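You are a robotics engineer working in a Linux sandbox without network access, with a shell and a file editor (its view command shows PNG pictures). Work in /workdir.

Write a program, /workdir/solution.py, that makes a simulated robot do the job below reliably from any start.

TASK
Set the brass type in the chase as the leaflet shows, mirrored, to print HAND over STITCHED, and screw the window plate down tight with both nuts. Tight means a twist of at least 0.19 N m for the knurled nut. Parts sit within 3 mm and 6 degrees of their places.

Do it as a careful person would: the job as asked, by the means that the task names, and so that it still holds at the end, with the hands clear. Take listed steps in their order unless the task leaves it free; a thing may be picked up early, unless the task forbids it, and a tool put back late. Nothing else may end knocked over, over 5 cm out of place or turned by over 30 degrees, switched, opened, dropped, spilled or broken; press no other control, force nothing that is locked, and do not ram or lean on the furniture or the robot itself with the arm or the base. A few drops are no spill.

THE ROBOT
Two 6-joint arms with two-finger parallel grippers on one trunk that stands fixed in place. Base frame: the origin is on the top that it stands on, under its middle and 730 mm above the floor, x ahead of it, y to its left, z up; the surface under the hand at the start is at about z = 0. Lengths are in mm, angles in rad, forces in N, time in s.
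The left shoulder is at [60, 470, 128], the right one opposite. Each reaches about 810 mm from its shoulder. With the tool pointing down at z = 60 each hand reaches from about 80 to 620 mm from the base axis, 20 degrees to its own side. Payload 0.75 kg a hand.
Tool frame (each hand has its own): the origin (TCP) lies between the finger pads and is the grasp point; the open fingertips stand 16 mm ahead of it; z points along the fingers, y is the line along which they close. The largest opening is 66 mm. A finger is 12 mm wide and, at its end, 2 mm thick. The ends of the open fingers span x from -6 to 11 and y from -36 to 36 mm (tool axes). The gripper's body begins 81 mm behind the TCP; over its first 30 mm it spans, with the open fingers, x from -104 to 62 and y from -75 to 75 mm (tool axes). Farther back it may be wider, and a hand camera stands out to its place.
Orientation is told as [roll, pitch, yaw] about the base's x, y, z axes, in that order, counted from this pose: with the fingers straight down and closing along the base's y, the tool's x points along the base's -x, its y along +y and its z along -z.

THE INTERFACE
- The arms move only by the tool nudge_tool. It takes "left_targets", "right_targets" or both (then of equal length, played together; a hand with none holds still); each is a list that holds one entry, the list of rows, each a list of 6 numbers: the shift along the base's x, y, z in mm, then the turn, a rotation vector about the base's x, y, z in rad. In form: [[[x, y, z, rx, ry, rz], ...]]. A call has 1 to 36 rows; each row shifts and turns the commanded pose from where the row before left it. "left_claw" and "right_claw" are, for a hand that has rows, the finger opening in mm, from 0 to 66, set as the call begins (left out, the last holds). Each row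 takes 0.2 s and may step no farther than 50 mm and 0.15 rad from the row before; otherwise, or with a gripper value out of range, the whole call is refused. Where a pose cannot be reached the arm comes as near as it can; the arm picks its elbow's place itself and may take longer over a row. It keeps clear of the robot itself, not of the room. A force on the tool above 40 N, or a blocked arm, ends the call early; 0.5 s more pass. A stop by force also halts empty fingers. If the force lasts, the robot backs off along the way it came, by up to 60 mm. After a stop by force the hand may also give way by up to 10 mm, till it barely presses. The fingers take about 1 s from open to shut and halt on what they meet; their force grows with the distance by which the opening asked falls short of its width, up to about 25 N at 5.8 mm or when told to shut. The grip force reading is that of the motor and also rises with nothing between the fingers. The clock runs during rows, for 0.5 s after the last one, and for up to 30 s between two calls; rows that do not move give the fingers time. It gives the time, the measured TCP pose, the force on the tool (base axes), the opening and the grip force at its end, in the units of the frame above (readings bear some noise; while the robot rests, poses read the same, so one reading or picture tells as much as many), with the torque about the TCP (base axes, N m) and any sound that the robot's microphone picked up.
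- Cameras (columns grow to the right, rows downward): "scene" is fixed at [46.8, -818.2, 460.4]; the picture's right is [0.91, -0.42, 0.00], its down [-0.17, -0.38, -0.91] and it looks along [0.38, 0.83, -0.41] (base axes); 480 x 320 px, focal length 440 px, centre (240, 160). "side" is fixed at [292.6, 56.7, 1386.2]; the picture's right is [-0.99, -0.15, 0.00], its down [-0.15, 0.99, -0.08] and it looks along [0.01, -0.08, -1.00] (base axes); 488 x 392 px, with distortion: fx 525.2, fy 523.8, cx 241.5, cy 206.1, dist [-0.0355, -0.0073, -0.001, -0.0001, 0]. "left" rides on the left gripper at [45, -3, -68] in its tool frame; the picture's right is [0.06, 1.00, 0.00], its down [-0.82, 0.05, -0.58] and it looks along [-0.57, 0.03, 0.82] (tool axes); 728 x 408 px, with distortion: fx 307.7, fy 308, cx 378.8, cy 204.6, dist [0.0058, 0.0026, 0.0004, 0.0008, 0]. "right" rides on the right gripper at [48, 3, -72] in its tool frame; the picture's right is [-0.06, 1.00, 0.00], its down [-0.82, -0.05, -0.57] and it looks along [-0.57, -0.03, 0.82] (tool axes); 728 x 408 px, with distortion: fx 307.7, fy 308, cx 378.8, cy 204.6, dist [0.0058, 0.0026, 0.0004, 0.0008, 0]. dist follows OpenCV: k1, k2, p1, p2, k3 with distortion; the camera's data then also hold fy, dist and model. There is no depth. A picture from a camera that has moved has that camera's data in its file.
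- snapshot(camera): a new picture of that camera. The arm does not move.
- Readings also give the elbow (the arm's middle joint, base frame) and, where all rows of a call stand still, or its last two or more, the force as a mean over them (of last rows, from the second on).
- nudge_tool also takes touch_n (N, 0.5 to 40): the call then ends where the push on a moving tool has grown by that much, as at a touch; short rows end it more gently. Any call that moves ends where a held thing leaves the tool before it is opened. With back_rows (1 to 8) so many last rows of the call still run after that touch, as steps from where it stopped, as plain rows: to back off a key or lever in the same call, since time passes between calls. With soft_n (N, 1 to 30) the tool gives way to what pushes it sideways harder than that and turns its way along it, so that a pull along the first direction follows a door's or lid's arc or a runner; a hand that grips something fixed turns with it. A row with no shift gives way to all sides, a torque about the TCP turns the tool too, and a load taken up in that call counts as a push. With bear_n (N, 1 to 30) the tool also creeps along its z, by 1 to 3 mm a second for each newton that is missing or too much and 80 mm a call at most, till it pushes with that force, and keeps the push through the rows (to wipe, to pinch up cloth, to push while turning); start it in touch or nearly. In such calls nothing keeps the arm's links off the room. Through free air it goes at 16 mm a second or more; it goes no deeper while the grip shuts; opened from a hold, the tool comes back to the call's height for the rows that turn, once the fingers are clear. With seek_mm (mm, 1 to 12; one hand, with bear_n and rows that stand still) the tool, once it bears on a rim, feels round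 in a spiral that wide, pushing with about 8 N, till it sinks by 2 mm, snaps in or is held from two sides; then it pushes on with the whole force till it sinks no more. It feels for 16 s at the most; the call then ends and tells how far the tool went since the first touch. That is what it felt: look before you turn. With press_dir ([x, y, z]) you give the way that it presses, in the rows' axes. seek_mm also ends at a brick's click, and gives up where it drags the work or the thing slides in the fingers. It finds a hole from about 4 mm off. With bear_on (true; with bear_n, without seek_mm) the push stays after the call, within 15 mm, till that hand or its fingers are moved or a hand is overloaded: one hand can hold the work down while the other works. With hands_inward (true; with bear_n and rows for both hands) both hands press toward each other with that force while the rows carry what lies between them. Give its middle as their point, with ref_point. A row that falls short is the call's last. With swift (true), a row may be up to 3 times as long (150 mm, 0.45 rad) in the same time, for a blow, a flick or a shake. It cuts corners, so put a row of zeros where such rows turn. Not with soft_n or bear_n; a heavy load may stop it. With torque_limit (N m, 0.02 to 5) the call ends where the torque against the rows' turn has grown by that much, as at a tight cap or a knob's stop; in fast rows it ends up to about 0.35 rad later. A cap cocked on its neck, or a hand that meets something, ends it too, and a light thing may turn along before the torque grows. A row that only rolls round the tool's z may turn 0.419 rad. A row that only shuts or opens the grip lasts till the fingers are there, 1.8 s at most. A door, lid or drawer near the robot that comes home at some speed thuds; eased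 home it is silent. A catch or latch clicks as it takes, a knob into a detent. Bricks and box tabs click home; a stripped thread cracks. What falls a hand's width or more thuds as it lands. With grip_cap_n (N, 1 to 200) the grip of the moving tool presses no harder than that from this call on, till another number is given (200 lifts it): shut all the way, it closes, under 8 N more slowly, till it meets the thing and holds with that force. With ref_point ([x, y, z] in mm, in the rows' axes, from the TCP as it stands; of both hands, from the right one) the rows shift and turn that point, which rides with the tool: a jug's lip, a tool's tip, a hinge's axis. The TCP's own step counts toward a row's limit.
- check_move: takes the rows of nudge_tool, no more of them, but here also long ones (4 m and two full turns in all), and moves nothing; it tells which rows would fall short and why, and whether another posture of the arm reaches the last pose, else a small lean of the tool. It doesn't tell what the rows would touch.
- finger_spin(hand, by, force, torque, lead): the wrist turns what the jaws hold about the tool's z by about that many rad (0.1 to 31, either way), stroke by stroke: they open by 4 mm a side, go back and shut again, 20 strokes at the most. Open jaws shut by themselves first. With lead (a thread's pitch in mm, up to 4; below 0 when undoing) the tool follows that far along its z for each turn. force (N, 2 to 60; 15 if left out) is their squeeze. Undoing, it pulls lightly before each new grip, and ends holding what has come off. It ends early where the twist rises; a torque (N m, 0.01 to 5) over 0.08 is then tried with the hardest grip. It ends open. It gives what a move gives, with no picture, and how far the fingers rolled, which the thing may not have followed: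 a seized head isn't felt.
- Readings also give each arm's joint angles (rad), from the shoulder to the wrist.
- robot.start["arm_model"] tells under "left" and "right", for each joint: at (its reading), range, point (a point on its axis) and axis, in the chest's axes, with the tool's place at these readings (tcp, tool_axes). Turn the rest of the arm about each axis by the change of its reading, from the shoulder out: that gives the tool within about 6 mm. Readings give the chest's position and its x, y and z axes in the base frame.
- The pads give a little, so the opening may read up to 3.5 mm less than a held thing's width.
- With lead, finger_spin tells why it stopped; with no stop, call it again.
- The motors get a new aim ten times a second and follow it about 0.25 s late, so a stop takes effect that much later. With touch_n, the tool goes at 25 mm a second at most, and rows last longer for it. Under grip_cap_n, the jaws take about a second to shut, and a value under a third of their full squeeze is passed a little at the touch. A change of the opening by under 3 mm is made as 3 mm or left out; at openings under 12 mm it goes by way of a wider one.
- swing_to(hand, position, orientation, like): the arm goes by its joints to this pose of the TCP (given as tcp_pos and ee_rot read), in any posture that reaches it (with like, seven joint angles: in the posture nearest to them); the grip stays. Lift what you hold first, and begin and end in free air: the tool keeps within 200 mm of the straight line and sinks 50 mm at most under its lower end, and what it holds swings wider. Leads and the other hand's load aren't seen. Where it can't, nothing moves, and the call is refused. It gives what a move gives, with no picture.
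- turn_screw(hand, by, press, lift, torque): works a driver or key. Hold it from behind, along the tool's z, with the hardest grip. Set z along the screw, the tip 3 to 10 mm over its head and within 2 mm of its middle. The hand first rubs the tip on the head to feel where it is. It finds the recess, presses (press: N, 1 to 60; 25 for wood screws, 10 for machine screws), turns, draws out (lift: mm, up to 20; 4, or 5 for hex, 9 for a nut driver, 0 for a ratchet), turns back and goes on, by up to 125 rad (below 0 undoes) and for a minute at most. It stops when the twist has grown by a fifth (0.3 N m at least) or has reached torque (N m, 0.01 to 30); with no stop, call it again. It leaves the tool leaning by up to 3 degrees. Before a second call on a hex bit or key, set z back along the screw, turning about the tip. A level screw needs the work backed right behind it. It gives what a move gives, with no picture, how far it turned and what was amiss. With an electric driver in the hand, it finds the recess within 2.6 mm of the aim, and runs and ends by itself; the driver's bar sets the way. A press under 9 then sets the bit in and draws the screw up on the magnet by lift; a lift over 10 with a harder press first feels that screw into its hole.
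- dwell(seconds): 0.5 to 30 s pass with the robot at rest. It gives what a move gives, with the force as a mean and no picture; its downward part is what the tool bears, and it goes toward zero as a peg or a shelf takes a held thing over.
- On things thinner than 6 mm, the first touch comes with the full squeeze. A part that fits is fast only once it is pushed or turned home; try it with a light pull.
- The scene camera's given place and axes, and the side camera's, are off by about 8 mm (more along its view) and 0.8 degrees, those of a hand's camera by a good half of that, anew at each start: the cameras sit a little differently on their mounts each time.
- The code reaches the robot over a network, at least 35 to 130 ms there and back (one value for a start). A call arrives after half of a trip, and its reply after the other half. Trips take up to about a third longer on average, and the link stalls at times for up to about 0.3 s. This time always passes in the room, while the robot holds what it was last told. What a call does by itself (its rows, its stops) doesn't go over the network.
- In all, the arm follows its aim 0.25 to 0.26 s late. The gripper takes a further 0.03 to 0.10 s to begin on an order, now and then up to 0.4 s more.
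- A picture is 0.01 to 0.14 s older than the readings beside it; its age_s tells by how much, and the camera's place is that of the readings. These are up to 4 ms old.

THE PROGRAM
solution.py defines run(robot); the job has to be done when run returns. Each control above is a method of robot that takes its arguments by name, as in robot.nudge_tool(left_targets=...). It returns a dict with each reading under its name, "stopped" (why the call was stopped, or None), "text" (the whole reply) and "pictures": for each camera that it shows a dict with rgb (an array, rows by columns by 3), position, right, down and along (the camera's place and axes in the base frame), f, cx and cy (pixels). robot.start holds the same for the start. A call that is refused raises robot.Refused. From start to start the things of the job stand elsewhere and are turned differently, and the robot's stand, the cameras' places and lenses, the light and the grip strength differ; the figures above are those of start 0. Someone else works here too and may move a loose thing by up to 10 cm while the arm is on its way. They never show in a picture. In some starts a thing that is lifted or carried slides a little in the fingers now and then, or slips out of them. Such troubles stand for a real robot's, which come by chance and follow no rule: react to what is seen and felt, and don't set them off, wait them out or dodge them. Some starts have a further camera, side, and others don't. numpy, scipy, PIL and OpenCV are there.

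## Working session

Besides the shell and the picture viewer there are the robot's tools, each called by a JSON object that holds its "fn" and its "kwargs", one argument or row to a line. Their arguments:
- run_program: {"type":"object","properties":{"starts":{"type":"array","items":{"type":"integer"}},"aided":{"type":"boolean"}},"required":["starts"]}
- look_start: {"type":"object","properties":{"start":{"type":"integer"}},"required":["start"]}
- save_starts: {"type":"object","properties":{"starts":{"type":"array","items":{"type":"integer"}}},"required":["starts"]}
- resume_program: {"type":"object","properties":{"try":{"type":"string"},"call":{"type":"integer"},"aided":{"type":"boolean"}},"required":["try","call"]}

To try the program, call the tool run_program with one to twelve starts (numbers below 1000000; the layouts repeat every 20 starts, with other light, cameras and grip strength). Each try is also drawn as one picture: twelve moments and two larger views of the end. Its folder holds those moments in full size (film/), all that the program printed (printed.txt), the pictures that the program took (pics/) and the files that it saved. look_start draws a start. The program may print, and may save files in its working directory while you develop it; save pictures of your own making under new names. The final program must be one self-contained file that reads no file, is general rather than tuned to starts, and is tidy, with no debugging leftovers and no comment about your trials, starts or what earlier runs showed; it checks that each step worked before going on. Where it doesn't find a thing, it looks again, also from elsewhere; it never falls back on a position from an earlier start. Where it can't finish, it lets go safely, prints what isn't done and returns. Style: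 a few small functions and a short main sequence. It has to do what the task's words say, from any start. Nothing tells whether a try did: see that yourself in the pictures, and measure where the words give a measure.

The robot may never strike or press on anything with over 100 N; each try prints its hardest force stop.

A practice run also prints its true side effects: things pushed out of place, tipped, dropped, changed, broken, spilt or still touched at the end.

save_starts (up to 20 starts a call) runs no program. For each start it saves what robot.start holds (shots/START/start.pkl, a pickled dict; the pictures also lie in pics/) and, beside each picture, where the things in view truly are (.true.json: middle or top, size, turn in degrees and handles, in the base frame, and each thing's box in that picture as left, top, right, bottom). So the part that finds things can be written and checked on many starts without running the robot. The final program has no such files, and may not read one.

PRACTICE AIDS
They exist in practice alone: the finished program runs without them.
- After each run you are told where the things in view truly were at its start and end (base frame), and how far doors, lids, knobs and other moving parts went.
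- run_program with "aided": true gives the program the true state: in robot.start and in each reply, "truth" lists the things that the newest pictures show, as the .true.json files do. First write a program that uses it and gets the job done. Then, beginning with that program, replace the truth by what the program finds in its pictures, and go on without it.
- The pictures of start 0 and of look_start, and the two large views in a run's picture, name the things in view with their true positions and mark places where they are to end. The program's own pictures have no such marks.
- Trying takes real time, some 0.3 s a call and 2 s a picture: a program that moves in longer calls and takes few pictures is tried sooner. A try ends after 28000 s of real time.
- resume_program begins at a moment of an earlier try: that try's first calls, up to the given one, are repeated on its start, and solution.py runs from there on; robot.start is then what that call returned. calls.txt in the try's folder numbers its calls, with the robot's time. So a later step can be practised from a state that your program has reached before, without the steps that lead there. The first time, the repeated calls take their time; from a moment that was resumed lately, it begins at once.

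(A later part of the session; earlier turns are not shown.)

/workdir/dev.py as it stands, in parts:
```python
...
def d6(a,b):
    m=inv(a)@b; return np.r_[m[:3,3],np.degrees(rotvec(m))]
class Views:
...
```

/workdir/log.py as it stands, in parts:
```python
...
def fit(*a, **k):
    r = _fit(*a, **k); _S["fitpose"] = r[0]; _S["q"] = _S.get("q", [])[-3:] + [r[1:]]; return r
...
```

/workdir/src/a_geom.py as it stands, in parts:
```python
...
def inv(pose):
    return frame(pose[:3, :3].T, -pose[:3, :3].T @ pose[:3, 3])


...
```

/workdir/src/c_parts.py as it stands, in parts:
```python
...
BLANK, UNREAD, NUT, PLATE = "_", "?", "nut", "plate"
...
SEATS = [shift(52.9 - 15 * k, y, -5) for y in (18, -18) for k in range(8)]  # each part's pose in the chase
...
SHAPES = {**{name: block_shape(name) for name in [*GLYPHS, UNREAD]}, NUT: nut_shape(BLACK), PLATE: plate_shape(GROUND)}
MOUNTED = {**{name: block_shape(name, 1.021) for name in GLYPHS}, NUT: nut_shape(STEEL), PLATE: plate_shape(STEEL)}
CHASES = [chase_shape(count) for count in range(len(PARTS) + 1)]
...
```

```bash
cd /workdir; cat src/j_set.py src/k_clamp.py src/w_main.py; cat x2.py log.py res.py mkres.py build.sh
```

```text
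# ---------------------------------------------------------------- setting the parts

def watch_chase(bench, reach):
    """Bring the chase's pose and the hold up to date from one picture."""
    arm, shape = bench.arm, CHASES[bench.count]
    view = watch_held(arm, [(shape, bench.chase)] * (reach < 12)) if arm.held else arm.look()
    held = [(SHAPES[arm.held.thing.name], arm.held.thing.pose)] if arm.held else []
    for wider in (reach, max(reach, 12), 33)[:1 + 2 * (reach < 33)]:
        pose, share, count = locate(view, shape, bench.chase, wider, held)
        if share > 0.5 and count > 60:
            bench.chase = pose
            return view
    raise ChaseLost("the chase is not where it was")


def offset(bench, seat, pose):
    """How far a pose is from the seat: along and about the seat's axes."""
    return between(np.eye(4), inv(bench.chase @ seat) @ pose)


def over(bench, seat, x, y, z, tilt=0.0, dip=0.0, yaw=0.0):
    """The hand's pose with the held part this far from its seat, its far edge tilted down and its left end dipped."""
    return bench.chase @ seat @ upright(x, y, z, yaw) @ turn([-tilt, -dip, 0]) @ bench.arm.held.hold


def hover(bench, seat, place, within):
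    """Bring the held part to a place just over its seat, by sight."""
    arm = bench.arm
    for reach in (8, 2, 2, 2, 2):
        arm.go(over(bench, seat, *place), pace=12)
        arm.settle(over(bench, seat, *place), min(within), 2)
        watch_chase(bench, reach)
        if (abs(offset(bench, seat, arm.held.thing.pose)[:3] - place[:3]) < within).all():
            break


def set_block(bench, seat):
    """Lower the block with one edge of its foot first, sweep it into the corner of the slot, then stand it straight."""
    arm, name = bench.arm, PARTS[bench.count]
    for firm in (0, 1.5, 3):
        hover(bench, seat, (-5.5, -3, 10.5, 0.12), (2.5, 2, 4.5))
        if not fit_to_set(name, arm.held.hold, 2.5):
            break
        arm.go(over(bench, seat, -5, -3, 3, 0.12), pace=4)
        arm.push(over(bench, seat, 2 + firm, -3, 2.5, 0.12), pace=3)
        arm.push(over(bench, seat, 1 + firm, -3, 0, 0.12), over(bench, seat, 1 + firm, 3 + firm, -1, 0.12), pace=3)
        arm.push(over(bench, seat, 1 + firm, 0.5, -1.5), pace=3)
        watch_chase(bench, 2)
        if (abs(offset(bench, seat, arm.held.thing.pose)) < (2.5, 1.5, 2.6, .06, .1, .08)).all():
            let_go(arm, 23)
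            return True
        arm.go(shift(z=12) @ arm.pose, pace=6)
    return False


def set_plate(bench, seat):
    """Hook the far window over its row, then rock the plate level so that the near row and the studs pass too."""
    arm, slant = bench.arm, (0.17, 0.015)
    for firm in (3, 5, 4):
        hover(bench, seat, (-2.5, 2.5, 24, *slant), (1.5, 1.5, 4))
        arm.go(over(bench, seat, -2.5, 2.5, 17.5, *slant), pace=4)
        steps = [(-2.5, 2.5, 13.5, *slant), (-2.5, -1 - firm, 11.5, *slant), (1 + firm, -firm, 10.5, *slant), (0, firm, 9.5, 0.17),
                 (0, firm, 8.5, 0.06), (0, -firm, 7.5, 0.06), (0, -firm, 6), (0, firm, 4), (0, 0, -1)]
        for _ in range(3):
            arm.push(*[over(bench, seat, *step) for step in steps], pace=3)
            watch_chase(bench, 2)
            x, y, z = offset(bench, seat, arm.held.thing.pose)[:3]
            if z < 5:
                let_go(arm, 66)
                return True
            steps = [(firm * np.cos(a), firm * np.sin(a), z - 4, 0, 0, 0.012 * np.sin(2.5 * a)) for a in np.arange(13)]
            steps.append((0, 0, z - 7))
        arm.go(shift(z=12) @ arm.pose, pace=6)
    return False


def screw_on(bench, seat):
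    return False


# ---------------------------------------------------------------- the job

def title(name):
    return {BLANK: "blank", "*": "lozenge", UNREAD: "block", NUT: NUT, PLATE: PLATE}.get(name, name + " block")


def seated(bench, thing):
    """Whether the thing is the next block or the plate, and sits in its place."""
    name, seat = PARTS[bench.count], SEATS[bench.count]
    return thing.name == name != NUT and any(
        (abs(offset(bench, seat, twin.pose)) < (2.5, 2, 3, .09, .09, .09)).all() for twin in twins(thing))


def in_place(bench):
    """Whether the part just let go of shows in its seat. If not, it is noted as a loose thing there."""
    view = watch_chase(bench, 8)
    thing, others = Thing(PARTS[bench.count], bench.chase @ SEATS[bench.count]), [(CHASES[bench.count], bench.chase)]
    pose, share, _ = fit(view, SHAPES[thing.name], thing.pose, [2, 2, 2, .02, .02, .04], others)
    if share > 0.55 and seated(bench, thing._replace(pose=pose)):
        return True
    bench.things.append(thing._replace(quality=2))
    return False


def ready(bench):
    """Whether the hand holds the next part so that it can put it in."""
    name, seat, held = PARTS[bench.count], SEATS[bench.count], bench.arm.held
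    return (held.direct and held.thing.name == name and fit_to_set(name, held.hold, 2.5)
            and effort(bench.arm, over(bench, seat, 0, 0, 0)) < np.inf)


def attempt(bench):
    """Fetch the next part and put it in, or else put it on the mat for a better grip."""
    name, seat = PARTS[bench.count], SEATS[bench.count]
    if not bench.arm.held:
        grip = find(bench, name, seat)
        if seated(bench, grip.thing):
            bench.forget(*[thing for thing in bench.things if apart(thing, grip.thing) < 5])
            return True
        pick(bench, grip)
    if ready(bench):
        bench.arm.travel(over(bench, seat, *((-7, -3, 46, 0.12) if name in TYPE else (0, 0, 45))))
        watch_chase(bench, 33)
        if {PLATE: set_plate, NUT: screw_on}.get(name, set_block)(bench, seat):
            return in_place(bench)
    if bench.arm.held:
        put_aside(bench, seat)
    return False


def mount(bench):
    """Mount the next part, beginning again after trouble."""
    trouble, bench.failed = None, []
    for _ in range(14):
        try:
            if trouble:
                regain(bench)
            if isinstance(trouble, ChaseLost):
                bench.find_chase()
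            trouble = None
            if attempt(bench):
                bench.count += 1
                return
        except (Trouble, bench.arm.robot.Refused) as error:
            trouble = error
    raise Unfinished(f"the {title(PARTS[bench.count])} could not be put in")


def run(robot):
    bench = Bench(robot)
    for arm in bench.arms:
        arm.calibrate()
    bench.survey()
    while bench.count < len(TYPE):
        mount(bench)


def main(robot):
    bench = restore(robot)
    mount(bench)
    seat = _S["seat"] = SEATS[18]
    pick(bench, find(bench, NUT, seat))
    arm = bench.arm
    def info(tag):
        r = arm.reply
        print("   ", tag, "t %.1f" % r["time"], "j6 %.3f aim %.3f" % (arm.joints[5], arm.solve(arm.aim, arm.joints)[5]), "op %.1f" % arm.opening, "F", r[arm.hand + "_wrist_force"], "M", r[arm.hand + "_moment"], "pos", arm.pose[:3, 3], "|", r["stopped"], [l for l in r["text"].split("\n") if "sound" in l or "hear" in l])
    def roll(angle, pace=0.41, **options):
        count = int(abs(angle) / pace) + 1
        row = [0, 0, 0, *(arm.aim[:3, 2] * angle / count).tolist()]
        arm.read(robot.nudge_tool(**{arm.hand + "_targets": [[row] * count]}, **options))
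        arm.aim = arm.aim @ turn(Z * angle)
        info("roll %.2f" % angle)
        if arm.reply["stopped"]:
            pass
            arm.aim = arm.pose
    def see(z):
        view = arm.look()
        nut = bench.chase @ seat @ shift(z=z)
        c, s, n = locate(view, CHASES[17], bench.chase, 8, [(MOUNTED[NUT], nut)])
        if s > 0.4: bench.chase = c
        pose, share, count = fit(view, MOUNTED[NUT], bench.chase @ seat @ shift(z=z), [2, 2, 2, .02, .02, .0002], [(CHASES[17], bench.chase)], (8, 4, 2, 2))
        print("   NUT v%d" % view.n, d6(bench.chase @ seat, pose), "%.2f/%d" % (share, count), "chase %.2f/%d" % (s, n), d6(np.eye(4), c)[[0, 1, 2, 5]], "hand", (inv(pose) @ arm.pose)[:3, 3])
        return pose
    h = heading(arm.held.hold)
    yaw = max((PI / 2 - h, -PI / 2 - h), key=lambda yaw: arm.solve(over(bench, seat, 0, 0, 0, yaw=yaw))[5])
    seat = _S["seat"] = seat @ turn(Z * yaw)
    arm.travel(over(bench, seat, 0, 0, 45))
    watch_chase(bench, 33)
    for d in [(3, 0), (0, 3), (-2, 0), (0, -2), (1.5, 1.5), (-1.5, 1), (0, 1.2), (0, 0)]:
        print("TRIAL", d)
        arm.go(over(bench, seat, *d, 11), pace=6); arm.settle(over(bench, seat, *d, 11), 1, 2)
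        arm.go(over(bench, seat, *d, 8), pace=2)
        def rep(tag):
            view = watch_chase(bench, 2)
            return offset(bench, seat, arm.held.thing.pose)[:3]
        rep("near")
        arm.push(over(bench, seat, *d, 4), pace=2)
        o = rep("down")
        if d == (0, 0): break
        arm.push(over(bench, seat, *(-unit(o[:2]) * 1.5), 4), pace=1)
        rep("swept")
        arm.push(over(bench, seat, *(-unit(o[:2]) * 4), 4), pace=1)
        rep("swept")
        arm.go(shift(z=8) @ arm.pose, pace=4)
    roll(-2.9 - arm.joints[5])
    arm.relax()
    z = 7
    for k in range(10):
        arm.grip(36); arm.held = None
        roll(0.95 - arm.joints[5])
        pose = see(z); z = offset(bench, seat, pose)[2]
        hand = bench.chase @ seat @ shift(z=14) @ turn(Z * heading(inv(bench.chase @ seat) @ arm.pose))
        arm.settle(hand, 1.5, 2)
        roll(2.95 - arm.joints[5])
        arm.send([arm.aim] * 2, 0, grip_cap_n=8); info("shut")
        roll(-2.9 - arm.joints[5], torque_limit=0.1)
        if arm.reply["stopped"]:
            break
    arm.grip(36)
    roll(0.95 - arm.joints[5])
    see(0)
    arm.send([arm.aim] * 3, 0, grip_cap_n=200); info("shut")
    for k in range(16):
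        roll(-0.02 if k < 10 else -0.05)
    see(0)
    arm.grip(40); info("open"); see(0)
    arm.send([shift(z=60) @ arm.aim]); arm.look()


import pickle as _pk, time as _time, sys as _sys, traceback as _tb
np.set_printoptions(precision=1, suppress=True, linewidth=190)
LOG, _S = [], dict(t=0, calls=0)
def d6(a, b):
    m = inv(a) @ b
    return np.r_[m[:3, 3], np.degrees(rotvec(m))]
def _p(t): return "%s%s %s %.2f" % (t.name, "" if stands(t) else "~%.1f" % t.pose[2, 2], np.r_[middle_of(t), np.degrees(heading(t.pose))].round().astype(int), t.quality)
def _logged_look(self):
    reply = self.robot.snapshot(camera=self.hand)
    pic, t = reply["pictures"][self.hand], reply.get("truth") or []
    t = t["things"] if isinstance(t, dict) else t
    if _S["bench"].count >= 16 and _S.get("truth"):
        for x in t:
            if "plate" in x["name"] or "nut" in x["name"]: print("        TRUE", *[v for k, v in x.items() if k != "box"])
    v = self.view(pic).hide_fingers(self.opening)
    f = _sys._getframe(1)
    while f.f_code.co_name in ("watch_held", "watch_chase", "w", "hover"): f = f.f_back
    LOG.append(dict(pic={**pic, "rgb": cv2.imencode(".png", pic["rgb"])[1]}, hand=v.hand, mount=self.mount, op=self.opening, h=self.hand, tag=f.f_code.co_name, t=self.reply["time"],
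                    chase=_S["bench"].chase, count=_S["bench"].count, truth=t, held=self.held and (self.held.thing.name, self.held.hold)))
    v.n = len(LOG) - 1
    return v
Arm.look = _logged_look
_read = Arm.read
def _logged_read(self, reply):
    _S["t"] = reply["time"]; _S["calls"] += 1; _read(self, reply)
Arm.read = _logged_read
_binit = Bench.__init__
def _init(self, robot):
    _S["bench"] = self; _binit(self, robot)
Bench.__init__ = _init
def _wrap(name, before=None, after=None, space=None):
    space = space or globals()
    f = space[name] if isinstance(space, dict) else getattr(space, name)
    def w(*a, **k):
        if before: print(before(*a, **k))
        r = f(*a, **k)
        if after: print(after(r, *a, **k))
        return r
    if isinstance(space, dict): space[name] = w
    else: setattr(space, name, w)
def _state(b):
    return dict(chase=b.chase, count=b.count, things=[t._replace(view=None)[:3] for t in b.things], free=b.free, green=b.green, mounts=[a.mount for a in b.arms], t=_S["t"], n=len(LOG))
STATES = []
def _mount(b):
    name = PARTS[b.count]; _S["seat"] = SEATS[b.count]; STATES.append(_state(b))
    return "== %s %d  t=%.0f view %d real %.0f cpu %.0f" % (name, b.count, _S["t"], len(LOG), _time.time() - _T0, _time.process_time())
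_wrap("mount", _mount)
_wrap("survey", None, lambda r, b: "survey chase %s free %d\n  " % (None if b.chase is None else d6(np.eye(4), b.chase), b.free.sum()) + "\n  ".join(map(_p, b.things)), Bench)
_wrap("search_for", lambda b, n, near: "  SEARCH %s near %s view %d" % (n, near, len(LOG)), None, Bench)
_wrap("sight", None, lambda r, b, h, g: "  sight v%d %s -> %s" % (len(LOG) - 1, _p(h), r and _p(r)))
_wrap("pick", lambda b, g: "  pick %s cost %.2f direct %d lean %s op %.0f hold %s" % (g.arm.hand, g.cost, g.direct, g.lean, g.opening, d6(np.eye(4), g.hold)),
      lambda r, b, g: "   held v%d op %.1f off %s" % (len(LOG) - 1, g.arm.opening, d6(g.hold, g.arm.held.hold)))
_wrap("put_aside", None, lambda r, b, s: "  ASIDE v%d %s" % (len(LOG) - 1, _p(b.things[-1])))
_fit = fit
def fit(*a, **k):
    r = _fit(*a, **k); _S["fitpose"] = r[0]; _S["q"] = _S.get("q", [])[-3:] + [r[1:]]; return r
_wrap("watch_chase", None, lambda r, b, reach: "    v%d %s q %.2f %.2f/%d C %s F %s" % (len(LOG) - 1, b.arm.held and d6(b.chase @ _S["seat"], b.arm.held.thing.pose), b.arm.held.thing.quality if b.arm.held else 0, *_S["q"][-1], d6(np.eye(4), b.chase)[[0, 1, 2, 5]], np.array(b.arm.reply[b.arm.hand + "_wrist_force"]).round().astype(int)))
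_wrap("in_place", None, lambda r, b: "   IN PLACE %s %s q %.2f/%d" % (r, d6(b.chase @ _S["seat"], _S["fitpose"]), *_S["q"][-1]))
_wrap("regain", lambda b: "   TROUBLE %s" % _sys._getframe(2).f_locals.get("trouble"))
_wrap("find_chase", lambda b: "  FIND CHASE", None, Bench)
_T0 = _time.time()
_run = run
def run(robot):
    try: globals().get("main", _run)(robot)
    except Exception: _tb.print_exc(file=_sys.stdout)
    finally:
        print("END t=%.0f calls %d views %d real %.0f cpu %.0f" % (_S["t"], _S["calls"], len(LOG), _time.time() - _T0, _time.process_time()))
        _pk.dump(LOG, open("log.pkl", "wb")); _pk.dump(STATES + [_state(_S["bench"])], open("states.pkl", "wb"))


def restore(robot):
    import base64, zlib
    s, st = _pk.loads(zlib.decompress(base64.b64decode("eJzdWHtcFNUe30UgNCSRW3HLDO1alLDti6d6zxheR0RIQb2YcZeFnXXWll2cnRWF8kpeUHJ8pGMlqakBgnEVvD3MHrNo2kuztPSakUo+ELCFJC2f98ycmWWABanP/Xyun3v+2J05v+/vnN/v+/v9zvntLvRdUzdEIYzn2HDmDgdtz80lTGwK40sT82g2/Q0fhYK25BDxYWqVeoCVMNMGOjvXkGt3xIfN1On1quiIsFi9ShcRptXGqGIyEIQgDJSdhgiopNFE8LrqWOFLBORRFgdtMNupbEJARQtC/kMrInLsOYRNXEInSLXCp0aU23MJm8U2Kz4sOloyzAzfCUpaVa3SoOnZdouNDjPaZlkJh7BenC6KX0ofrffsGqfRic8aVUyMYGqcTi95Y82y50FNTYxaBUU6TZwK+qSLEdyhLLNIOSfa2Fjem0itOkoFLdaptaooCeWhJZInJArxIn7pJVBXaqBhEB4nfHpAHnb4lZAbiGYPojM/aK47QWi+G0OxUTHIqg5WdBoUQD4MGlWsNo5/i43SeXwTSYqL4zmK1Gv1vJ5eG8uTlE0SDjoMEmShLXYbMlsjLS2HGOcJFszUoLCo1aJzGREiafy7JOQnxfgJJqozMliYtzBbWVwhDiZQnrNsBhuOY86StXCU4ti0EB0/cMw618wPgrlTlr4CGBQvHukTmLgLBwuzkg+1VV3zrEwwg7qmMtL4QYdWlYA4+HStsKG0PAoeAm/YOaW5aOhOHLD5p/BtfyjAwT/QAyFaLsaRxbHJC5FHwd2SncXBu2gLUSgPKNrnAr/LlBYc1O+IDJru+0eZdRdikvZtcW+QzVyjasI+erUCin5Iu/zFsXsJRlYIiENihsiho018yAsTaRnYqSQQnOqPUC5LhcA0nGkU4YHy2hDQHC1x4XnIReQTTHC3IkH+HRZJ51r28+MAzh2TSA+UlwzaoKwL2Tgok1gf2Kl8ZLQP7l5DMt4Hd68kZFizdWnCmkJ/HJCr6fdnL7gio/nne/jcmoiDTDG1wHUe+qd6qMWHZP0OmDGy6kJUpl9EnrrykWE4lu8SqQzqXGfIV9HCjn2xTCmBZUXHYwV7WyXr4qMbmockRHbku7CaNOvBdRJ79uhwUsQRBBOQa8mmnRTci79qfPmMEp4CPPYy99icObnzVYZsO0WocpxW2mKkKON8lgk0UES23eagKWc2za5mGT8ByTJ32EwIsppNUhSxCcosdjGbyoYnKZP6FbGkmvEz0fNzCV7FxxzLlixB0n6McjSbkpIy8SYcwkeSgmazShJCBWtXUtgBPo0ipmJCun5IYSwUM35CNFjycVLL70bq5XuNhtqZZ74cfvzXbVzsrHEWe6sb7EoM9Bm5uBgI2r4me56tF2X1Y1UhX45rAoMXuT7b9JcKcDg5a1B6XANS9jNa7TAfe9au5Vo2jI5oAG3tE2cUx1aAc1er2g4lN3GCttIMM9kxSsgcxid7HnzLqxYKBb7Nh2+W1aLMzL85MJTzviZYZl729EN7hp9cF1z+QV0eYC/5G16ZRIDIhCHNDdHx4vdEIKUB8iDHbiKsLONPGU0WI3zwM84iDA5YRCh/FU6J385Z0bPLQoyG2DDB9DS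LS3g35fUxVl/BSC2YXQ3qINlvX3SDCZOvhTqOUlyfYjVToLsJPLKxpObU+XIu5asXn76R0NdYvXxz5YKr8Q1gdajv9KDIzdzPx48WOsajWJHTb+NI1ZH81bDO6WT6G6kcA8J1LmcfIy1dOeP1L78zFl45749kj2Hz5VeOhji81l6Jg/Gt/st27voYXjmOm9UPPPodFB1fWj0n8F8EjB88RgnpXHIF2Me9+OiSlTgmPqDj6PqAL8eUrnkCBxcZfV1l9dPeTyFhFmw68W7sq6nw/Av4dmGiucBA9LZu6tTMraY9OKZ8ed/VQ44jPWChlbn8iS9ZiaVIZ+xz6JDFXRNkJnQXd7LwVmLCiq42zNEq4mxqmZiStE0PiW3NnEJ0BaKup0zUnsqID9TbqOtB4pfEi3nqYVGbTBMeoJO+xnkWzw3R/YznWmVWgvPchL9/vioe9kHK+FWv+6Xd6oboHKTetbmG8vx51uEkxIk3JffJVtPuX2Le6qqtIPk8wjkxwZC48KuUUQeiKnGuiNd9/H4cuG+qJjRuGQp99HdYLSZ0D5agQTD9YA/TU8uYflZsGfvTdrvVIL9DOc8dmlb1mHqa1gibx8iTA++fMxeZMW3SKwb/S6xndxyI9iAfRaxnFuc8VspPSHI16i9yXj19gF6Fg2e0S3OKW0Ll/UUIllJWWYcDg3NQ8rQHLHx/Mem+F/bCmebpriM/j3uPINfc3vVFbuhaWa7eK8vVe2X1IBaDCXuqRWJ4qfeFIkFi62RRe85MUew8IisdaqiobVkpVmCeUVZ4lJgyLstGUZwrahPklh6LCsiLimvUPHx+3tc3cHD6p4IdN/bm/KaiuoU2OJ2UsT+7DR7U5+yHHvzp9AocHKyd+dc/vxEtauvWBX14ogzi3Pojm4xnYD4Ni8zTrNiLxAUBpT7OEeNxziFk27SO44Aga2TVRO5AbNwpsVEtHkME6tgJ8s2u9cOZpPY8r+6D8uB1J9GOnlkPTtwaiUWsN4OcTid/Rfllk0YH4eW29E3yLWbJuM6tIjnGW6O4cO3ls0xk7Ubu8ir/R+Y0usHH62oyCxfVAk1B3anPH6Uw/c6vh2y/6Ob+eWPA4BWqzVxV8HOv/5RZDtaPuD7m8yuhrvMnt/YvW1EBRp0bdueyh2q5+gtNePkZNwh/r72tZvkTmKLX0Sp2Gtl2J7x+kgYx/jQJf5kIZxCjNPToWwO0fNKMyjb33O/BUzHHLelhLVxy/vagtiEbQGV7fY35jvnYe3sKolODWkAIqDjIFH0P9Nymd4c1bAfPO77RZlwyuu57qP3tEaW13Gd7P9y9br2de639hfuXtbhB/oU3t1waG9Uny8lIeOJmG61GCrbmfWE8ISC3jPzl6/pmwBZD1GKW6Wdzeut4Ovxc0v76yX9fqQcxx/bGLNnRzL3z4BXOtW0fKNu4LLxlYxYG8o+GlG5tAhkfjTAvv3wCpIaMN4dN/gJs26Pol9NowS6PeSpi+SeHuHM+2qjHD24GT252WOkXfwTFhHHiigWRffOzjWxPCEhYXPHNQJ9Wj+l+uVYj3XMC8sZfTrsRvj++BnwyalTwaz+6OWtTVtRdU5aDlsTC+kkPW7CKvGGHPvjRDbhBy08URdSAoWm2xRe1y7klHxfsTWkagEXS00B0LAOqr30/YvbdK0H/xFBV9A03OF2ebvh18NjfYPzdp14qHXjVwztsB8wU4cX45Ay+vYWhzNLIf2c96+131hMZ/Xo34L89lH2cUyiVSuFTLlVKQ9FljsfdCtgxKQdK0913R4vKbeyGUkiqnbb2ClT0YHlXqDcPvSG9OtMDPR1fnb3rJEJf3VaU68q99UaYZ3uPGd3YEXn0GvH/z4Guh1mwUr38jBVKdfa9kI7fUYmeWHehvWsadJ3uPrwCxSz+fSsq/3dAbzYqvGl7BfYy+fu2vj2Bt8b95q275KVSdsTcHkOoRP8cvlET2rNeW7PQirNT0rdzhUufsfQPawI5z8crrxsaAFnyym72KO5acea73Zta3cBkWb9ls60K7Ku8PoBO2wwW3h3S0vRCsAsE7rle3DgerKnNTH3A0gAmfHrmsDmiidu166lvM8lUrHdLxVu/F/sI5/6RJxK3AV3YkIaM4U3g7KDjT1J/awCus/FZUaW4y/D0tzcr2tygaOaO7NTGSs732YC7Ekdv4lyzFXGXFgVjU95JLTk9YzSYGpQcVWxuAAePJcyNUzVxvwyvWtT8xZN9so9glDSLY4s+Qv+KKW1s0lvOYlb1H+8BCAg=")))
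    class Proxy:
        start = s
    bench = Bench(Proxy)
    for arm, m in zip(bench.arms, st["mounts"]):
        arm.robot, arm.mount = robot, m
        arm.read(robot.start)
    bench.chase, bench.count, bench.free, bench.green = st["chase"], st["count"], st["free"], st["green"]
    bench.things = [Thing(*t) for t in st["things"]]
    bench.surveys = 1
    for arm in bench.arms:
        if norm(arm.pose[:3, 3] - (230, 380 * arm.side, 250)) > 30: bench.arm = arm
        arm.swing(shift(z=10) @ arm.pose)
    bench.arm = bench.arm or bench.arms[0]
    print("restored", bench.count, bench.arm.hand, [_p(t) for t in bench.things])
    return bench
# mkres.py run start idx -> res.py : restore(robot) gives the bench as at states[idx] of that run
import sys,pickle,base64,zlib,glob
run,start,idx=sys.argv[1],int(sys.argv[2]),int(sys.argv[3])
s=pickle.load(open(f'shots/{start}/start.pkl','rb'))
s['pictures']={h:{k:v for k,v in s['pictures'][h].items() if k!='rgb'} for h in ('left','right')}
st=pickle.load(open(glob.glob(f'runs/{run}*/states.pkl')[0],'rb'))[idx]
blob=base64.b64encode(zlib.compress(pickle.dumps((s,st)))).decode()
open('res.py','w').write(f'''

def restore(robot):
    import base64, zlib
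    s, st = _pk.loads(zlib.decompress(base64.b64decode("{blob}")))
    class Proxy:
        start = s
    bench = Bench(Proxy)
    for arm, m in zip(bench.arms, st["mounts"]):
        arm.robot, arm.mount = robot, m
        arm.read(robot.start)
    bench.chase, bench.count, bench.free, bench.green = st["chase"], st["count"], st["free"], st["green"]
    bench.things = [Thing(*t) for t in st["things"]]
    bench.surveys = 1
    for arm in bench.arms:
        if norm(arm.pose[:3, 3] - (230, 380 * arm.side, 250)) > 30: bench.arm = arm
        arm.swing(shift(z=10) @ arm.pose)
    bench.arm = bench.arm or bench.arms[0]
    print("restored", bench.count, bench.arm.hand, [_p(t) for t in bench.things])
    return bench
''')
print(st['count'],st['t'],[t[0] for t in st['things']])
#!/bin/bash
# build.sh [extra files]: concatenates the sources
cd /workdir; cat src/[a-w]_*.py "$@" > solution.py; python3 -m py_compile solution.py && wc -l solution.py
```

```bash
cd /workdir; ls runs | tail -20; cat runs/018*/printed.txt | cut -c1-260 | tail -90; cat dev.py v2.py
```

```text
004_start1
005_start1
006_start10
006_start13
006_start16
006_start5
007_start1
008_start1
009_start1
009_start2
010_start2
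011_start0
011_start3
012_start3
013_start3
014_start3
015_start3
016_start3
017_start3
018_start3
    v24 [ 0.  -0.1  6.5  0.7  0.  -0.4] q 0.77 0.61/252 C [296.3  -2.7  38.9 -90.9] F [-1  0 16]
    v25 [ 0.2 -0.1  6.2  0.2 -0.3 -0.6] q 0.78 0.60/250 C [296.4  -2.6  38.9 -90.9] F [-1  2 17]
    v26 [ 0.1  0.   6.5 -0.7 -0.6 -0.6] q 0.78 0.61/256 C [296.6  -2.4  39.  -90.9] F [  7 -10   0]
TRIAL (-2, 0)
    v27 [-0.1 -0.   6.8  0.3 -0.1 -0.5] q 0.78 0.60/249 C [295.9  -2.4  38.8 -90.7] F [-1  0 11]
    v28 [ 0.1 -0.   6.2  0.  -0.5 -0.5] q 0.77 0.57/235 C [296.1  -2.5  38.8 -90.7] F [-1  3 17]
    v29 [-0.  -0.   6.4  0.1 -0.5 -0.5] q 0.81 0.58/241 C [296.1  -2.5  38.8 -90.7] F [-2  5 14]
    v30 [-0.1  0.   6.6 -0.1 -0.6 -0.3] q 0.77 0.63/256 C [296.2  -2.4  39.  -90.6] F [ 4 -2  3]
TRIAL (0, -2)
    v31 [-0.8 -2.2  7.9  0.3 -0.  -0.1] q 0.70 0.67/277 C [295.4  -2.9  38.9 -90.4] F [ 0  2 11]
    v32 [-0.1 -0.1  6.8 -0.2 -0.3 -0.4] q 0.78 0.76/300 C [295.6  -3.7  38.1 -90.2] F [-2  6 18]
    v33 [-0.1 -0.   6.9 -0.1 -0.1 -0.4] q 0.83 0.76/298 C [295.8  -3.9  38.  -90.2] F [-7 12 11]
    v34 [-0.1 -0.1  6.9  0.1  0.4 -0.5] q 0.78 0.74/301 C [295.8  -4.   38.1 -90.2] F [-13  12   9]
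TRIAL (1.5, 1.5)
    v35 [-0.1  0.4  6.4 -0.1  0.1  0. ] q 0.77 0.68/259 C [295.6  -3.2  38.3 -90.2] F [-6  7  8]
    v36 [-0.   0.4  6.  -0.5 -0.4  0.1] q 0.82 0.65/238 C [295.8  -3.2  38.3 -90.2] F [-4  3 14]
    v37 [-0.   0.3  6.   0.2  0.   0.1] q 0.79 0.68/253 C [295.2  -3.   38.2 -90.3] F [-10  15  10]
    v38 [-0.1  0.2  6.2  0.8 -0.2  0.2] q 0.79 0.69/248 C [295.9  -4.2  38.4 -90.6] F [-9 17  8]
TRIAL (-1.5, 1)
    v39 [-1.7  0.1  8.8 -0.4  0.1  0.1] q 0.72 0.74/296 C [296.5  -4.7  38.7 -90.5] F [ 4 -5 -1]
    v40 [-0.3  0.3  6.5 -0.2 -0.1 -0.3] q 0.80 0.76/294 C [296.   -4.5  38.2 -90.4] F [-1  3 15]
    v41 [-0.2  0.2  6.3  0.4  0.2 -0.4] q 0.77 0.77/294 C [295.8  -4.3  38.3 -90.4] F [-10  16   9]
    v42 [-0.2  0.2  6.4  0.3  0.1 -0.1] q 0.78 0.76/286 C [297.   -6.   38.2 -90.8] F [-9 18 10]
TRIAL (0, 1.2)
    v43 [ 0.1  0.2  8.  -0.1  0.5  0. ] q 0.69 0.66/262 C [297.   -5.9  39.  -90.9] F [ 2 -4 -1]
    v44 [ 0.1  0.1  7.5 -0.2  0.4 -0.1] q 0.69 0.65/253 C [297.2  -5.7  38.8 -90.9] F [1 0 1]
    v45 [ 0.   0.1  6.8 -0.1  0.1  0. ] q 0.77 0.68/253 C [297.1  -5.8  38.4 -90.9] F [-9 16 10]
    v46 [0.1 0.  6.5 0.2 0.3 0. ] q 0.78 0.66/244 C [297.1  -5.9  38.6 -90.9] F [-8 17 10]
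TRIAL (0, 0)
    v47 [-0.2 -3.3  7.7 -0.1  0.1 -0. ] q 0.72 0.66/261 C [297.3  -5.9  38.4 -91. ] F [ 3 -4  1]
    v48 [-0.1 -3.5  7.5 -0.2 -0.1 -0. ] q 0.73 0.65/253 C [297.1  -6.1  38.1 -91. ] F [-2  0 16]
    roll -3.85 t 779.0 j6 -2.881 aim -2.896 op 23.8 F [-2.3, -0.4, 8.6] M [-0.05, -0.04, 0.04] pos [299.3  89.1  57.3] | None []
    roll 3.83 t 784.0 j6 0.934 aim 0.954 op 35.5 F [-2.3, 1.8, 3.5] M [-0.07, 0.1, -0.07] pos [296.9  88.2  55.8] | None []
   NUT v49 [-0.3 -0.3  7.7 -0.1 -0.2 -0. ] 0.10/10 chase 0.70/273 [297.9  -5.4  37.7 -90.8] hand [-3.3 -7.   4.2]
    roll 2.07 t 788.1 j6 2.929 aim 2.948 op 35.9 F [1.0, -2.1, -1.9] M [-0.06, -0.11, 0.04] pos [301.4  97.1  57.2] | None []
    shut t 790.0 j6 2.944 aim 2.948 op 25.3 F [0.2, -1.7, -0.1] M [-0.1, -0.07, -0.01] pos [300.7  96.7  57.8] | None []
    roll -5.84 t 793.6 j6 -2.887 aim -2.896 op 24.5 F [2.6, -6.4, 0.4] M [0.07, 0.07, 0.0] pos [300.1  95.8  58.6] | None []
    roll 3.84 t 797.5 j6 0.930 aim 0.948 op 35.5 F [2.1, -3.0, -2.5] M [0.03, 0.02, -0.01] pos [301.2  98.1  58.4] | None []
   NUT v50 [-0.3  0.3  5.7 -0.2  0.3  0. ] 0.88/113 chase 0.65/243 [298.5  -6.   39.5 -90.3] hand [1.4 2.7 8.3]
    roll 2.00 t 801.5 j6 2.940 aim 2.959 op 35.5 F [1.7, -3.0, -2.4] M [0.02, -0.02, -0.03] pos [300.2  94.9  58.9] | None []
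    shut t 803.4 j6 2.956 aim 2.959 op 24.8 F [1.5, -2.3, 0.0] M [-0.11, 0.03, 0.0] pos [300.3  94.9  59.2] | None []
    roll -5.86 t 808.6 j6 -2.883 aim -2.897 op 24.5 F [0.5, -0.4, -0.1] M [-0.11, 0.01, 0.03] pos [300.5  95.3  59.6] | None []
    roll 3.85 t 812.6 j6 0.950 aim 0.956 op 36.4 F [0.6, -1.2, -1.9] M [-0.06, -0.02, 0.04] pos [299.6  94.9  59.7] | None []
   NUT v51 [-0.4  0.3  4.8 -0.   0.2  0. ] 0.89/116 chase 0.66/275 [297.5  -5.7  38.8 -90.8] hand [-0.1 -0.8 10.6]
    roll 2.00 t 814.5 j6 2.935 aim 2.956 op 36.4 F [1.0, -1.5, -1.6] M [0.11, 0.03, -0.03] pos [299.2  94.9  61.1] | None []
    shut t 816.6 j6 2.954 aim 2.956 op 25.2 F [0.1, -0.9, 0.4] M [0.11, 0.09, 0.01] pos [300.   95.4  61.4] | None []
    roll -5.85 t 821.8 j6 -2.882 aim -2.898 op 24.5 F [0.4, -0.9, 0.3] M [0.02, 0.04, 0.01] pos [300.6  95.3  61.4] | None []
    roll 3.84 t 825.7 j6 0.930 aim 0.942 op 36.4 F [0.8, -0.6, -0.8] M [-0.07, 0.0, 0.0] pos [299.7  94.5  61.3] | None []
   NUT v52 [-0.4  0.3  3.9 -0.1  0.2  0. ] 0.92/121 chase 0.67/294 [297.5  -5.8  38.5 -90.8] hand [ 0.  -1.2 13.4]
    roll 2.03 t 829.8 j6 2.941 aim 2.960 op 36.4 F [3.5, -3.5, -0.4] M [0.06, -0.01, -0.03] pos [300.4  98.1  56.7] | None []
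    shut t 831.8 j6 2.955 aim 2.960 op 25.2 F [2.0, -3.8, 0.5] M [-0.06, -0.01, -0.02] pos [299.1  97.4  56.9] | None []
    roll -5.85 t 836.3 j6 -2.889 aim -2.895 op 24.5 F [-0.4, -3.5, 0.2] M [-0.09, 0.0, 0.05] pos [298.6  96.7  57.7] | None []
    roll 3.84 t 840.2 j6 0.930 aim 0.948 op 36.4 F [1.4, -1.8, -0.3] M [0.0, -0.07, -0.03] pos [299.8  97.7  58. ] | None []
   NUT v53 [-0.4  0.3  3.  -0.1  0.2  0. ] 0.84/108 chase 0.66/264 [297.6  -5.2  39.1 -90.2] hand [ 1.   1.6 10.8]
    roll 2.02 t 843.9 j6 2.941 aim 2.949 op 36.4 F [1.3, -2.4, -2.0] M [-0.06, -0.01, 0.06] pos [297.5  96.8  57.5] | None []
    shut t 846.0 j6 2.945 aim 2.949 op 25.2 F [4.0, -3.5, -0.4] M [0.11, 0.03, -0.03] pos [298.2  97.6  57.7] | None []
    roll -5.84 t 850.0 j6 -2.888 aim -2.895 op 24.5 F [3.8, -4.4, 0.1] M [0.05, 0.07, -0.01] pos [297.4  97.   58.5] | None []
    roll 3.84 t 854.0 j6 0.936 aim 0.949 op 35.5 F [2.3, -2.7, -0.9] M [0.02, 0.02, 0.03] pos [297.7  97.   58.8] | None []
   NUT v54 [-0.5  0.3  2.2 -0.   0.2  0. ] 0.85/114 chase 0.67/283 [297.1  -4.9  38.8 -90. ] hand [-0.1  0.5 12.5]
    roll 2.01 t 856.0 j6 2.953 aim 2.963 op 35.5 F [0.9, -2.0, -1.6] M [-0.05, -0.1, -0.03] pos [297.8  96.9  59. ] | None []
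    shut t 858.1 j6 2.959 aim 2.963 op 25.3 F [1.4, -1.8, 0.1] M [0.16, 0.09, -0.04] pos [297.4  97.7  59.2] | None []
    roll -5.86 t 862.9 j6 -2.880 aim -2.896 op 24.3 F [1.0, -2.2, -0.6] M [-0.07, 0.08, 0.03] pos [296.9  96.9  59.9] | None []
    roll 3.84 t 866.9 j6 0.935 aim 0.945 op 36.4 F [2.6, -3.9, -0.6] M [0.05, 0.04, -0.01] pos [297.5  97.1  60. ] | None []
   NUT v55 [-0.4  0.3  1.2 -0.1  0.  -0. ] 0.86/115 chase 0.66/286 [296.4  -4.8  38.8 -89.9] hand [ 0.5  0.5 14.6]
    roll 2.01 t 868.8 j6 2.947 aim 2.960 op 36.4 F [1.2, -2.9, -0.2] M [0.08, 0.06, 0.0] pos [296.8  97.2  60.6] | None []
    shut t 870.7 j6 2.963 aim 2.960 op 25.2 F [2.3, -2.4, -1.6] M [0.04, 0.12, -0.04] pos [297.2  97.3  60.7] | None []
    roll -5.86 t 875.6 j6 -2.427 aim -2.902 op 24.7 F [1.2, 0.6, 0.7] M [-0.02, -0.08, 0.0] pos [300.2  96.7  62.1] | stopped in row 15 (left hand): the torque grew by the amount asked; the commanded pose is now the measured one []
    roll 3.36 t 879.3 j6 0.954 aim 0.937 op 35.5 F [-3.1, 3.6, 0.4] M [-0.09, -0.09, -0.03] pos [296.1  96.6  64.4] | None []
   NUT v56 [-0.4  0.3  0.4 -0.3  0.  -0. ] 0.86/119 chase 0.67/305 [294.3  -4.1  38.3 -89.7] hand [ 1.3 -1.  20.1]
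    shut t 881.3 j6 0.961 aim 0.937 op 0.0 F [-2.0, 3.2, 0.7] M [-0.13, -0.05, 0.02] pos [296.3  95.8  64.7] | None []
    roll -0.02 t 882.1 j6 0.947 aim 0.917 op 0.0 F [-1.1, 0.5, 1.8] M [0.09, 0.1, 0.0] pos [296.6  95.5  64.6] | None []
    roll -0.02 t 883.0 j6 0.927 aim 0.897 op 0.0 F [-3.2, 1.9, 1.4] M [-0.07, -0.12, -0.03] pos [296.6  95.5  64.6] | None []
    roll -0.02 t 884.0 j6 0.915 aim 0.877 op 0.0 F [0.4, -0.2, 3.1] M [0.01, 0.0, 0.0] pos [296.8  95.7  64.6] | None []
    roll -0.02 t 884.8 j6 0.886 aim 0.857 op 0.0 F [-0.2, -0.2, 1.4] M [0.0, -0.05, 0.03] pos [296.7  95.6  64.6] | None []
    roll -0.02 t 885.7 j6 0.869 aim 0.837 op 0.0 F [0.4, -2.1, 6.8] M [0.12, 0.14, 0.04] pos [296.8  95.5  64.6] | None []
    roll -0.02 t 886.6 j6 0.851 aim 0.817 op 0.0 F [-1.3, 0.4, 2.7] M [-0.1, -0.02, 0.03] pos [296.8  95.4  64.6] | None []
    roll -0.02 t 887.5 j6 0.833 aim 0.797 op 0.0 F [-0.3, 0.4, 2.3] M [0.12, 0.12, 0.03] pos [296.9  96.   64.7] | None []
    roll -0.02 t 888.4 j6 0.814 aim 0.777 op 0.0 F [-0.8, -1.6, 6.8] M [0.12, 0.14, 0.03] pos [296.9  95.9  64.6] | None []
    roll -0.02 t 889.2 j6 0.790 aim 0.757 op 0.0 F [0.7, -1.7, 8.4] M [0.16, 0.12, -0.01] pos [297.   95.7  64.6] | None []
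    roll -0.02 t 890.1 j6 0.777 aim 0.737 op 0.0 F [1.6, -1.3, 8.0] M [0.14, 0.17, 0.02] pos [297.   95.6  64.6] | None []
    roll -0.05 t 890.9 j6 0.723 aim 0.687 op 0.0 F [-0.4, -1.1, 5.2] M [0.11, 0.1, 0.01] pos [297.   95.2  64.6] | None []
    roll -0.05 t 891.8 j6 0.676 aim 0.637 op 0.0 F [0.4, -2.0, 3.3] M [0.03, 0.08, 0.07] pos [296.9  95.2  64.6] | None []
    roll -0.05 t 892.6 j6 0.623 aim 0.587 op 0.0 F [1.5, -3.0, 7.0] M [0.12, 0.14, 0.05] pos [296.9  95.   64.6] | None []
    roll -0.05 t 893.6 j6 0.578 aim 0.537 op 0.0 F [-0.6, 0.2, 3.2] M [-0.01, 0.0, -0.02] pos [296.7  94.9  64.6] | None []
    roll -0.05 t 894.6 j6 0.531 aim 0.487 op 0.0 F [-0.1, -2.6, 5.6] M [-0.04, 0.03, 0.07] pos [296.7  94.7  64.6] | None []
    roll -0.05 t 895.5 j6 0.478 aim 0.437 op 0.0 F [-0.4, 0.0, 3.3] M [0.09, 0.1, 0.01] pos [296.6  95.1  64.6] | None []
   NUT v57 [-0.6 -0.1  0.7  0.4 -1.1 -0.1] 0.92/77 chase 0.76/115 [293.8  -4.2  41.3 -90.1] hand [ 1.3 -2.6 20.3]
    open t 897.2 j6 0.469 aim 0.437 op 40.0 F [-0.2, 2.3, 0.9] M [0.02, -0.02, -0.03] pos [299.   97.6  64.9] | None []
   NUT v58 [-0.9  0.1 -0.2 -0.3 -1.  -0.1] 0.86/103 chase 0.75/173 [293.8  -3.9  39.5 -90. ] hand [ 3.8  0.1 20.3]
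END t=898 calls 159 views 60 real 606 cpu 12
import glob,pickle,time
for _f in sorted(glob.glob('/workdir/src/[a-w]_*.py')): exec(compile(open(_f).read(),_f,'exec'))
np.set_printoptions(precision=2,suppress=True,linewidth=190)
def show(im): return np.clip(255*(np.maximum(im[...,::-1],0)/230.)**0.7,0,255).astype(np.uint8)
def draw(v,bodies,box=None,sc=4,others=()):
    if box is None:
        c=v.project(bodies[0][1][:3,3]).astype(int); box=(c[0]-45,c[1]-45,c[0]+45,c[1]+45)
    x0,y0,x1,y1=box; im=cv2.copyMakeBorder(show(v.rgb),300,300,300,300,0)[max(0,y0+300):y1+300,max(0,x0+300):x1+300]
    if im.shape[:2]!=(y1-y0,x1-x0): im=np.zeros((y1-y0,x1-x0,3),np.uint8)
    im=cv2.resize(im,None,fx=sc,fy=sc,interpolation=cv2.INTER_CUBIC)
    for i,(sh,p) in enumerate(bodies):
        l,n,ch=expected_edges(v,sh,p,[b for j,b in enumerate(bodies) if j!=i]+list(others))
        for u,c in zip((v.project(apply(p,l))-[x0,y0]+.5)*sc-.5,ch): cv2.circle(im,tuple((u*16).astype(int)),16 if sc>1.5 else 8,[(255,255,0),(255,0,0),(0,255,255),(0,255,0),(0,0,255)][c],-1,cv2.LINE_AA,4)
    return im
def sheet(ims,cols,out='view/a.png'):
    ims=list(ims);H=max(i.shape[0] for i in ims);W=max(i.shape[1] for i in ims)
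    ims=[cv2.copyMakeBorder(i,0,H-i.shape[0],0,W-i.shape[1],0) for i in ims]
    while len(ims)%cols: ims.append(ims[0]*0)
    cv2.imwrite(out,np.vstack([np.hstack(ims[i:i+cols]) for i in range(0,len(ims),cols)]))
def label(im,t): cv2.putText(im,str(t),(3,14),0,0.5,(255,255,255),3); cv2.putText(im,str(t),(3,14),0,0.5,(0,0,0),1); return im
def read_hand(r,h): return frame(Rotation.from_euler('xyz',r[h+'_ee_rot']).as_matrix(),r[h+'_tcp_pos'])
def old_views(s):
    L=pickle.load(open(f'runs/006_start{s}/log.pkl','rb')); st=L[0]['o']; out=[]; M={}
    given={h:inv(read_hand(st,h))@camera_pose(st['pictures'][h]) for h in HANDS}
    for l in L:
        if l['kind']=='snap' and l['tag']=='op66':
            h=l['h']; p=l['o']['pictures'][h]; M[h],q=find_mount(View(p,camera_pose(p)@inv(given[h]),given[h]),l['rd'][h+'_opening'])
    for l in L:
        if l['kind']=='snap':
            h=l['h']; p=l['o']['pictures'][h]; v=View(p,camera_pose(p)@inv(given[h]),M[h]).hide_fingers(l['rd'][h+'_opening']); v.tag=l['tag']; v.h=h; out.append(v)
    return st,out,M
def tname(n): return '_' if 'blank' in n else '*' if 'loz' in n else n[7].upper()
def d6(a,b):
    m=inv(a)@b; return np.r_[m[:3,3],np.degrees(rotvec(m))]
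class Views:
    def __init__(s,run): s.L=pickle.load(open(glob.glob(f'/workdir/runs/{run}*/log.pkl')[0],'rb'))
    def __len__(s): return len(s.L)
    def __getitem__(s,i):
        l=s.L[i]; v=View({**l['pic'],'rgb':cv2.imdecode(l['pic']['rgb'],1)},l['hand'],l['mount']).hide_fingers(l['op']); v.tag=l['tag']; v.h=l['h']; v.op=l['op']; v.l=l; return v
from dev import *
import sys
V=Views(sys.argv[1]); idx=eval(sys.argv[2]); cols=int(sys.argv[3]); y1=int(sys.argv[4]) if len(sys.argv)>4 else 408; sc=float(sys.argv[5]) if len(sys.argv)>5 else 1
x0,x1=(int(sys.argv[6]),int(sys.argv[7])) if len(sys.argv)>6 else (0,728)
sheet([label(cv2.resize(show(V[i].rgb)[:y1,x0:x1],None,fx=sc,fy=sc,interpolation=cv2.INTER_AREA if sc<1 else cv2.INTER_CUBIC),f'{i} {V.L[i]["tag"]}') for i in idx],cols)
```

View /workdir/start0/pics/000_scene.png

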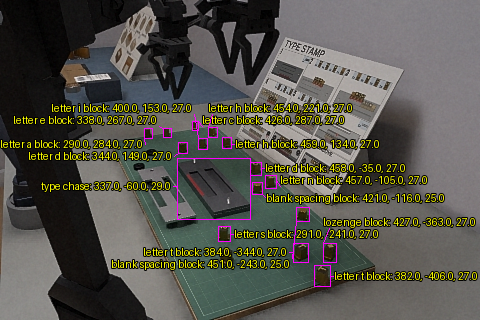

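```bash
cd /workdir; cat > q6.py <<'E'
from dev import *
for run in ('017','018'):
    V=Views(run)
    for i in range(len(V)):
        l=V.L[i]
        if l['held'] and l['held'][0]==NUT and l['count']==17 and l['chase'] is not None:
            v=V[i]; known=v.hand@inv(l['held'][1]); 
            off=d6(l['chase']@SEATS[18],known)[:3]
            out=[]
            for sh in (SHAPES[NUT],MOUNTED[NUT]):
                p,s,n=fit(v,sh,known,np.array([.5,.2,.5,.016,.012,.0002]),[(CHASES[17],l['chase'])],(3,2,2),v.hand[:3,:3])
                out.append("%s %.2f/%d"%((inv(p)@v.hand)[:3,3],s,n))
            print(run,i,l['tag'],off,'|',' | '.join(out))
E
python3 q6.py 2>&1 | cut -c1-170 | head -70; python3 v2.py 018 "[16,17,24,47,49,50,56,57]" 2 408 0.8
```

```text
017 14 pick [-101.17 -142.94   47.75] | [-0.74 -0.04 14.22] 0.62/45 | [-0.47 -0.   14.17] 0.70/64
017 15 main [ 4.33  0.32 44.04] | [-0.82 -0.07 14.43] 0.68/49 | [-0.52 -0.02 14.41] 0.77/68
017 16 main [ 0.6  -1.   10.21] | [-0.76 -0.08 14.31] 0.72/52 | [-0.48 -0.02 14.3 ] 0.78/72
017 17 main [ 2.03  0.29 10.81] | [-0.74 -0.07 14.3 ] 0.72/52 | [-0.48 -0.02 14.3 ] 0.77/71
017 18 main [ 2.7  -0.66 10.82] | [-0.74 -0.07 14.28] 0.72/52 | [-0.48 -0.02 14.29] 0.78/72
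017 19 main [ 0.78  0.71 11.86] | [-0.75 -0.07 14.27] 0.71/51 | [-0.47 -0.01 14.26] 0.78/72
017 20 see [-0.43  0.25  5.65] | [-0.78 -0.08 14.62] 0.79/57 | [-0.83 -0.11 14.62] 0.85/77
017 21 see [-5.47  2.74  4.74] | [-0.8  -0.08 13.23] 0.79/57 | [-0.94 -0.05 13.32] 0.82/70
017 22 see [ 1.16 -0.74  4.32] | [-1.21 -0.09 13.06] 0.54/38 | [-1.21 -0.09 13.09] 0.52/46
017 23 see [-0.8  -0.34  2.69] | [-2.15 -0.06 13.13] 0.47/34 | [-1.48 -0.01 13.1 ] 0.24/22
018 17 pick [-104.39 -143.38   45.36] | [-0.11 -0.   12.44] 0.64/46 | [ 0.09  0.03 12.38] 0.70/64
018 18 main [ 0.32  2.24 41.83] | [-0.25  0.   12.75] 0.62/45 | [ 0.    0.02 12.69] 0.71/63
018 19 rep [ 1.54  4.21 11.19] | [-0.24  0.01 12.72] 0.65/47 | [-0.01  0.03 12.7 ] 0.75/69
018 20 rep [1.85 3.81 7.77] | [-0.21  0.02 12.67] 0.71/51 | [-0.02  0.06 12.67] 0.74/68
018 21 rep [0.44 2.22 7.33] | [-0.23  0.02 12.68] 0.72/52 | [ 0.    0.04 12.67] 0.77/71
018 22 rep [-0.27  1.18  6.73] | [ 0.85  0.08 12.88] 0.76/53 | [ 0.89  0.02 12.87] 0.79/73
018 23 rep [-1.15 -0.28  5.57] | [ 0.79  0.07 12.97] 0.81/57 | [ 0.65  0.01 12.99] 0.85/76
018 24 rep [-0.13  0.15  5.65] | [ 0.73  0.05 12.81] 0.77/55 | [ 0.62  0.02 12.81] 0.82/74
018 25 rep [0.04 0.18 5.5 ] | [ 0.63 -0.06 12.1 ] 0.78/53 | [ 0.56 -0.04 12.1 ] 0.82/71
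018 26 rep [-0.21  0.25  6.39] | [ 0.71 -0.07 11.83] 0.78/53 | [ 0.57  0.05 11.85] 0.78/68
018 27 rep [ 0.02 -1.61  6.23] | [ 0.17 -0.03 11.55] 0.78/54 | [ 0.1  -0.01 11.54] 0.80/70
018 28 rep [0.13 0.26 5.28] | [ 0.08 -0.06 10.6 ] 0.77/53 | [ 0.01 -0.05 10.61] 0.81/70
018 29 rep [0.06 0.16 6.19] | [ 0.22 -0.04 10.3 ] 0.81/56 | [ 0.13 -0.03 10.3 ] 0.84/72
018 30 rep [-0.16 -0.02  6.63] | [ 0.24  0.   10.17] 0.77/53 | [ 0.15  0.02 10.16] 0.80/69
018 31 rep [ 2.64 -0.39  7.69] | [ 1.84 -0.   10.38] 0.70/48 | [ 1.88  0.03 10.36] 0.77/67
018 32 rep [ 1.   -0.31  6.5 ] | [ 1.83 -0.08 10.13] 0.78/54 | [ 1.76 -0.05 10.13] 0.84/73
018 33 rep [0.22 0.19 6.62] | [ 1.87 -0.12  9.98] 0.83/57 | [ 1.82 -0.1   9.98] 0.86/75
018 34 rep [0.15 0.06 6.7 ] | [ 1.99 -0.15  9.76] 0.78/54 | [ 2.01 -0.13  9.73] 0.84/73
018 35 rep [-1.08 -0.27  7.01] | [ 2.03 -0.15  9.69] 0.77/53 | [ 2.01 -0.13  9.7 ] 0.82/71
018 36 rep [-0.37  0.29  5.64] | [ 2.11 -0.2   9.17] 0.82/56 | [ 2.11 -0.18  9.16] 0.85/74
018 37 rep [-0.51 -0.44  5.55] | [ 2.27 -0.23  8.84] 0.79/54 | [ 2.28 -0.25  8.83] 0.83/72
018 38 rep [0.98 1.39 5.92] | [ 2.46 -0.23  8.46] 0.79/54 | [ 2.47 -0.28  8.45] 0.84/73
018 39 rep [ 0.38 -1.18  8.81] | [ 2.55 -0.18  8.29] 0.72/49 | [ 2.54 -0.23  8.27] 0.78/68
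018 40 rep [-0.52 -1.88  5.94] | [ 1.53 -0.22  8.03] 0.80/52 | [ 1.51 -0.22  8.04] 0.84/68
018 41 rep [-0.38 -0.52  6.24] | [ 1.42 -0.28  7.89] 0.77/51 | [ 1.46 -0.32  7.88] 0.82/67
018 42 rep [1.56 1.62 6.07] | [ 1.42 -0.33  7.77] 0.78/51 | [ 1.44 -0.35  7.76] 0.83/67
018 43 rep [-0.35  0.18  8.68] | [ 1.39 -0.31  7.83] 0.69/45 | [ 1.43 -0.31  7.81] 0.75/61
018 44 rep [-0.3   0.14  7.19] | [ 1.38 -0.32  7.83] 0.69/45 | [ 1.42 -0.32  7.83] 0.75/61
018 45 rep [-0.02  0.06  6.32] | [ 1.36 -0.4   7.84] 0.77/50 | [ 1.37 -0.37  7.86] 0.80/65
018 46 rep [ 0.16 -0.01  6.82] | [ 1.33 -0.44  7.84] 0.78/51 | [ 1.34 -0.42  7.84] 0.81/66
018 47 rep [3.21 0.13 7.56] | [ 1.31 -0.42  7.83] 0.72/47 | [ 1.34 -0.4   7.83] 0.78/63
018 48 rep [ 3.76 -0.31  6.75] | [ 1.27 -0.44  7.38] 0.73/47 | [ 1.3  -0.29  7.39] 0.76/61
```

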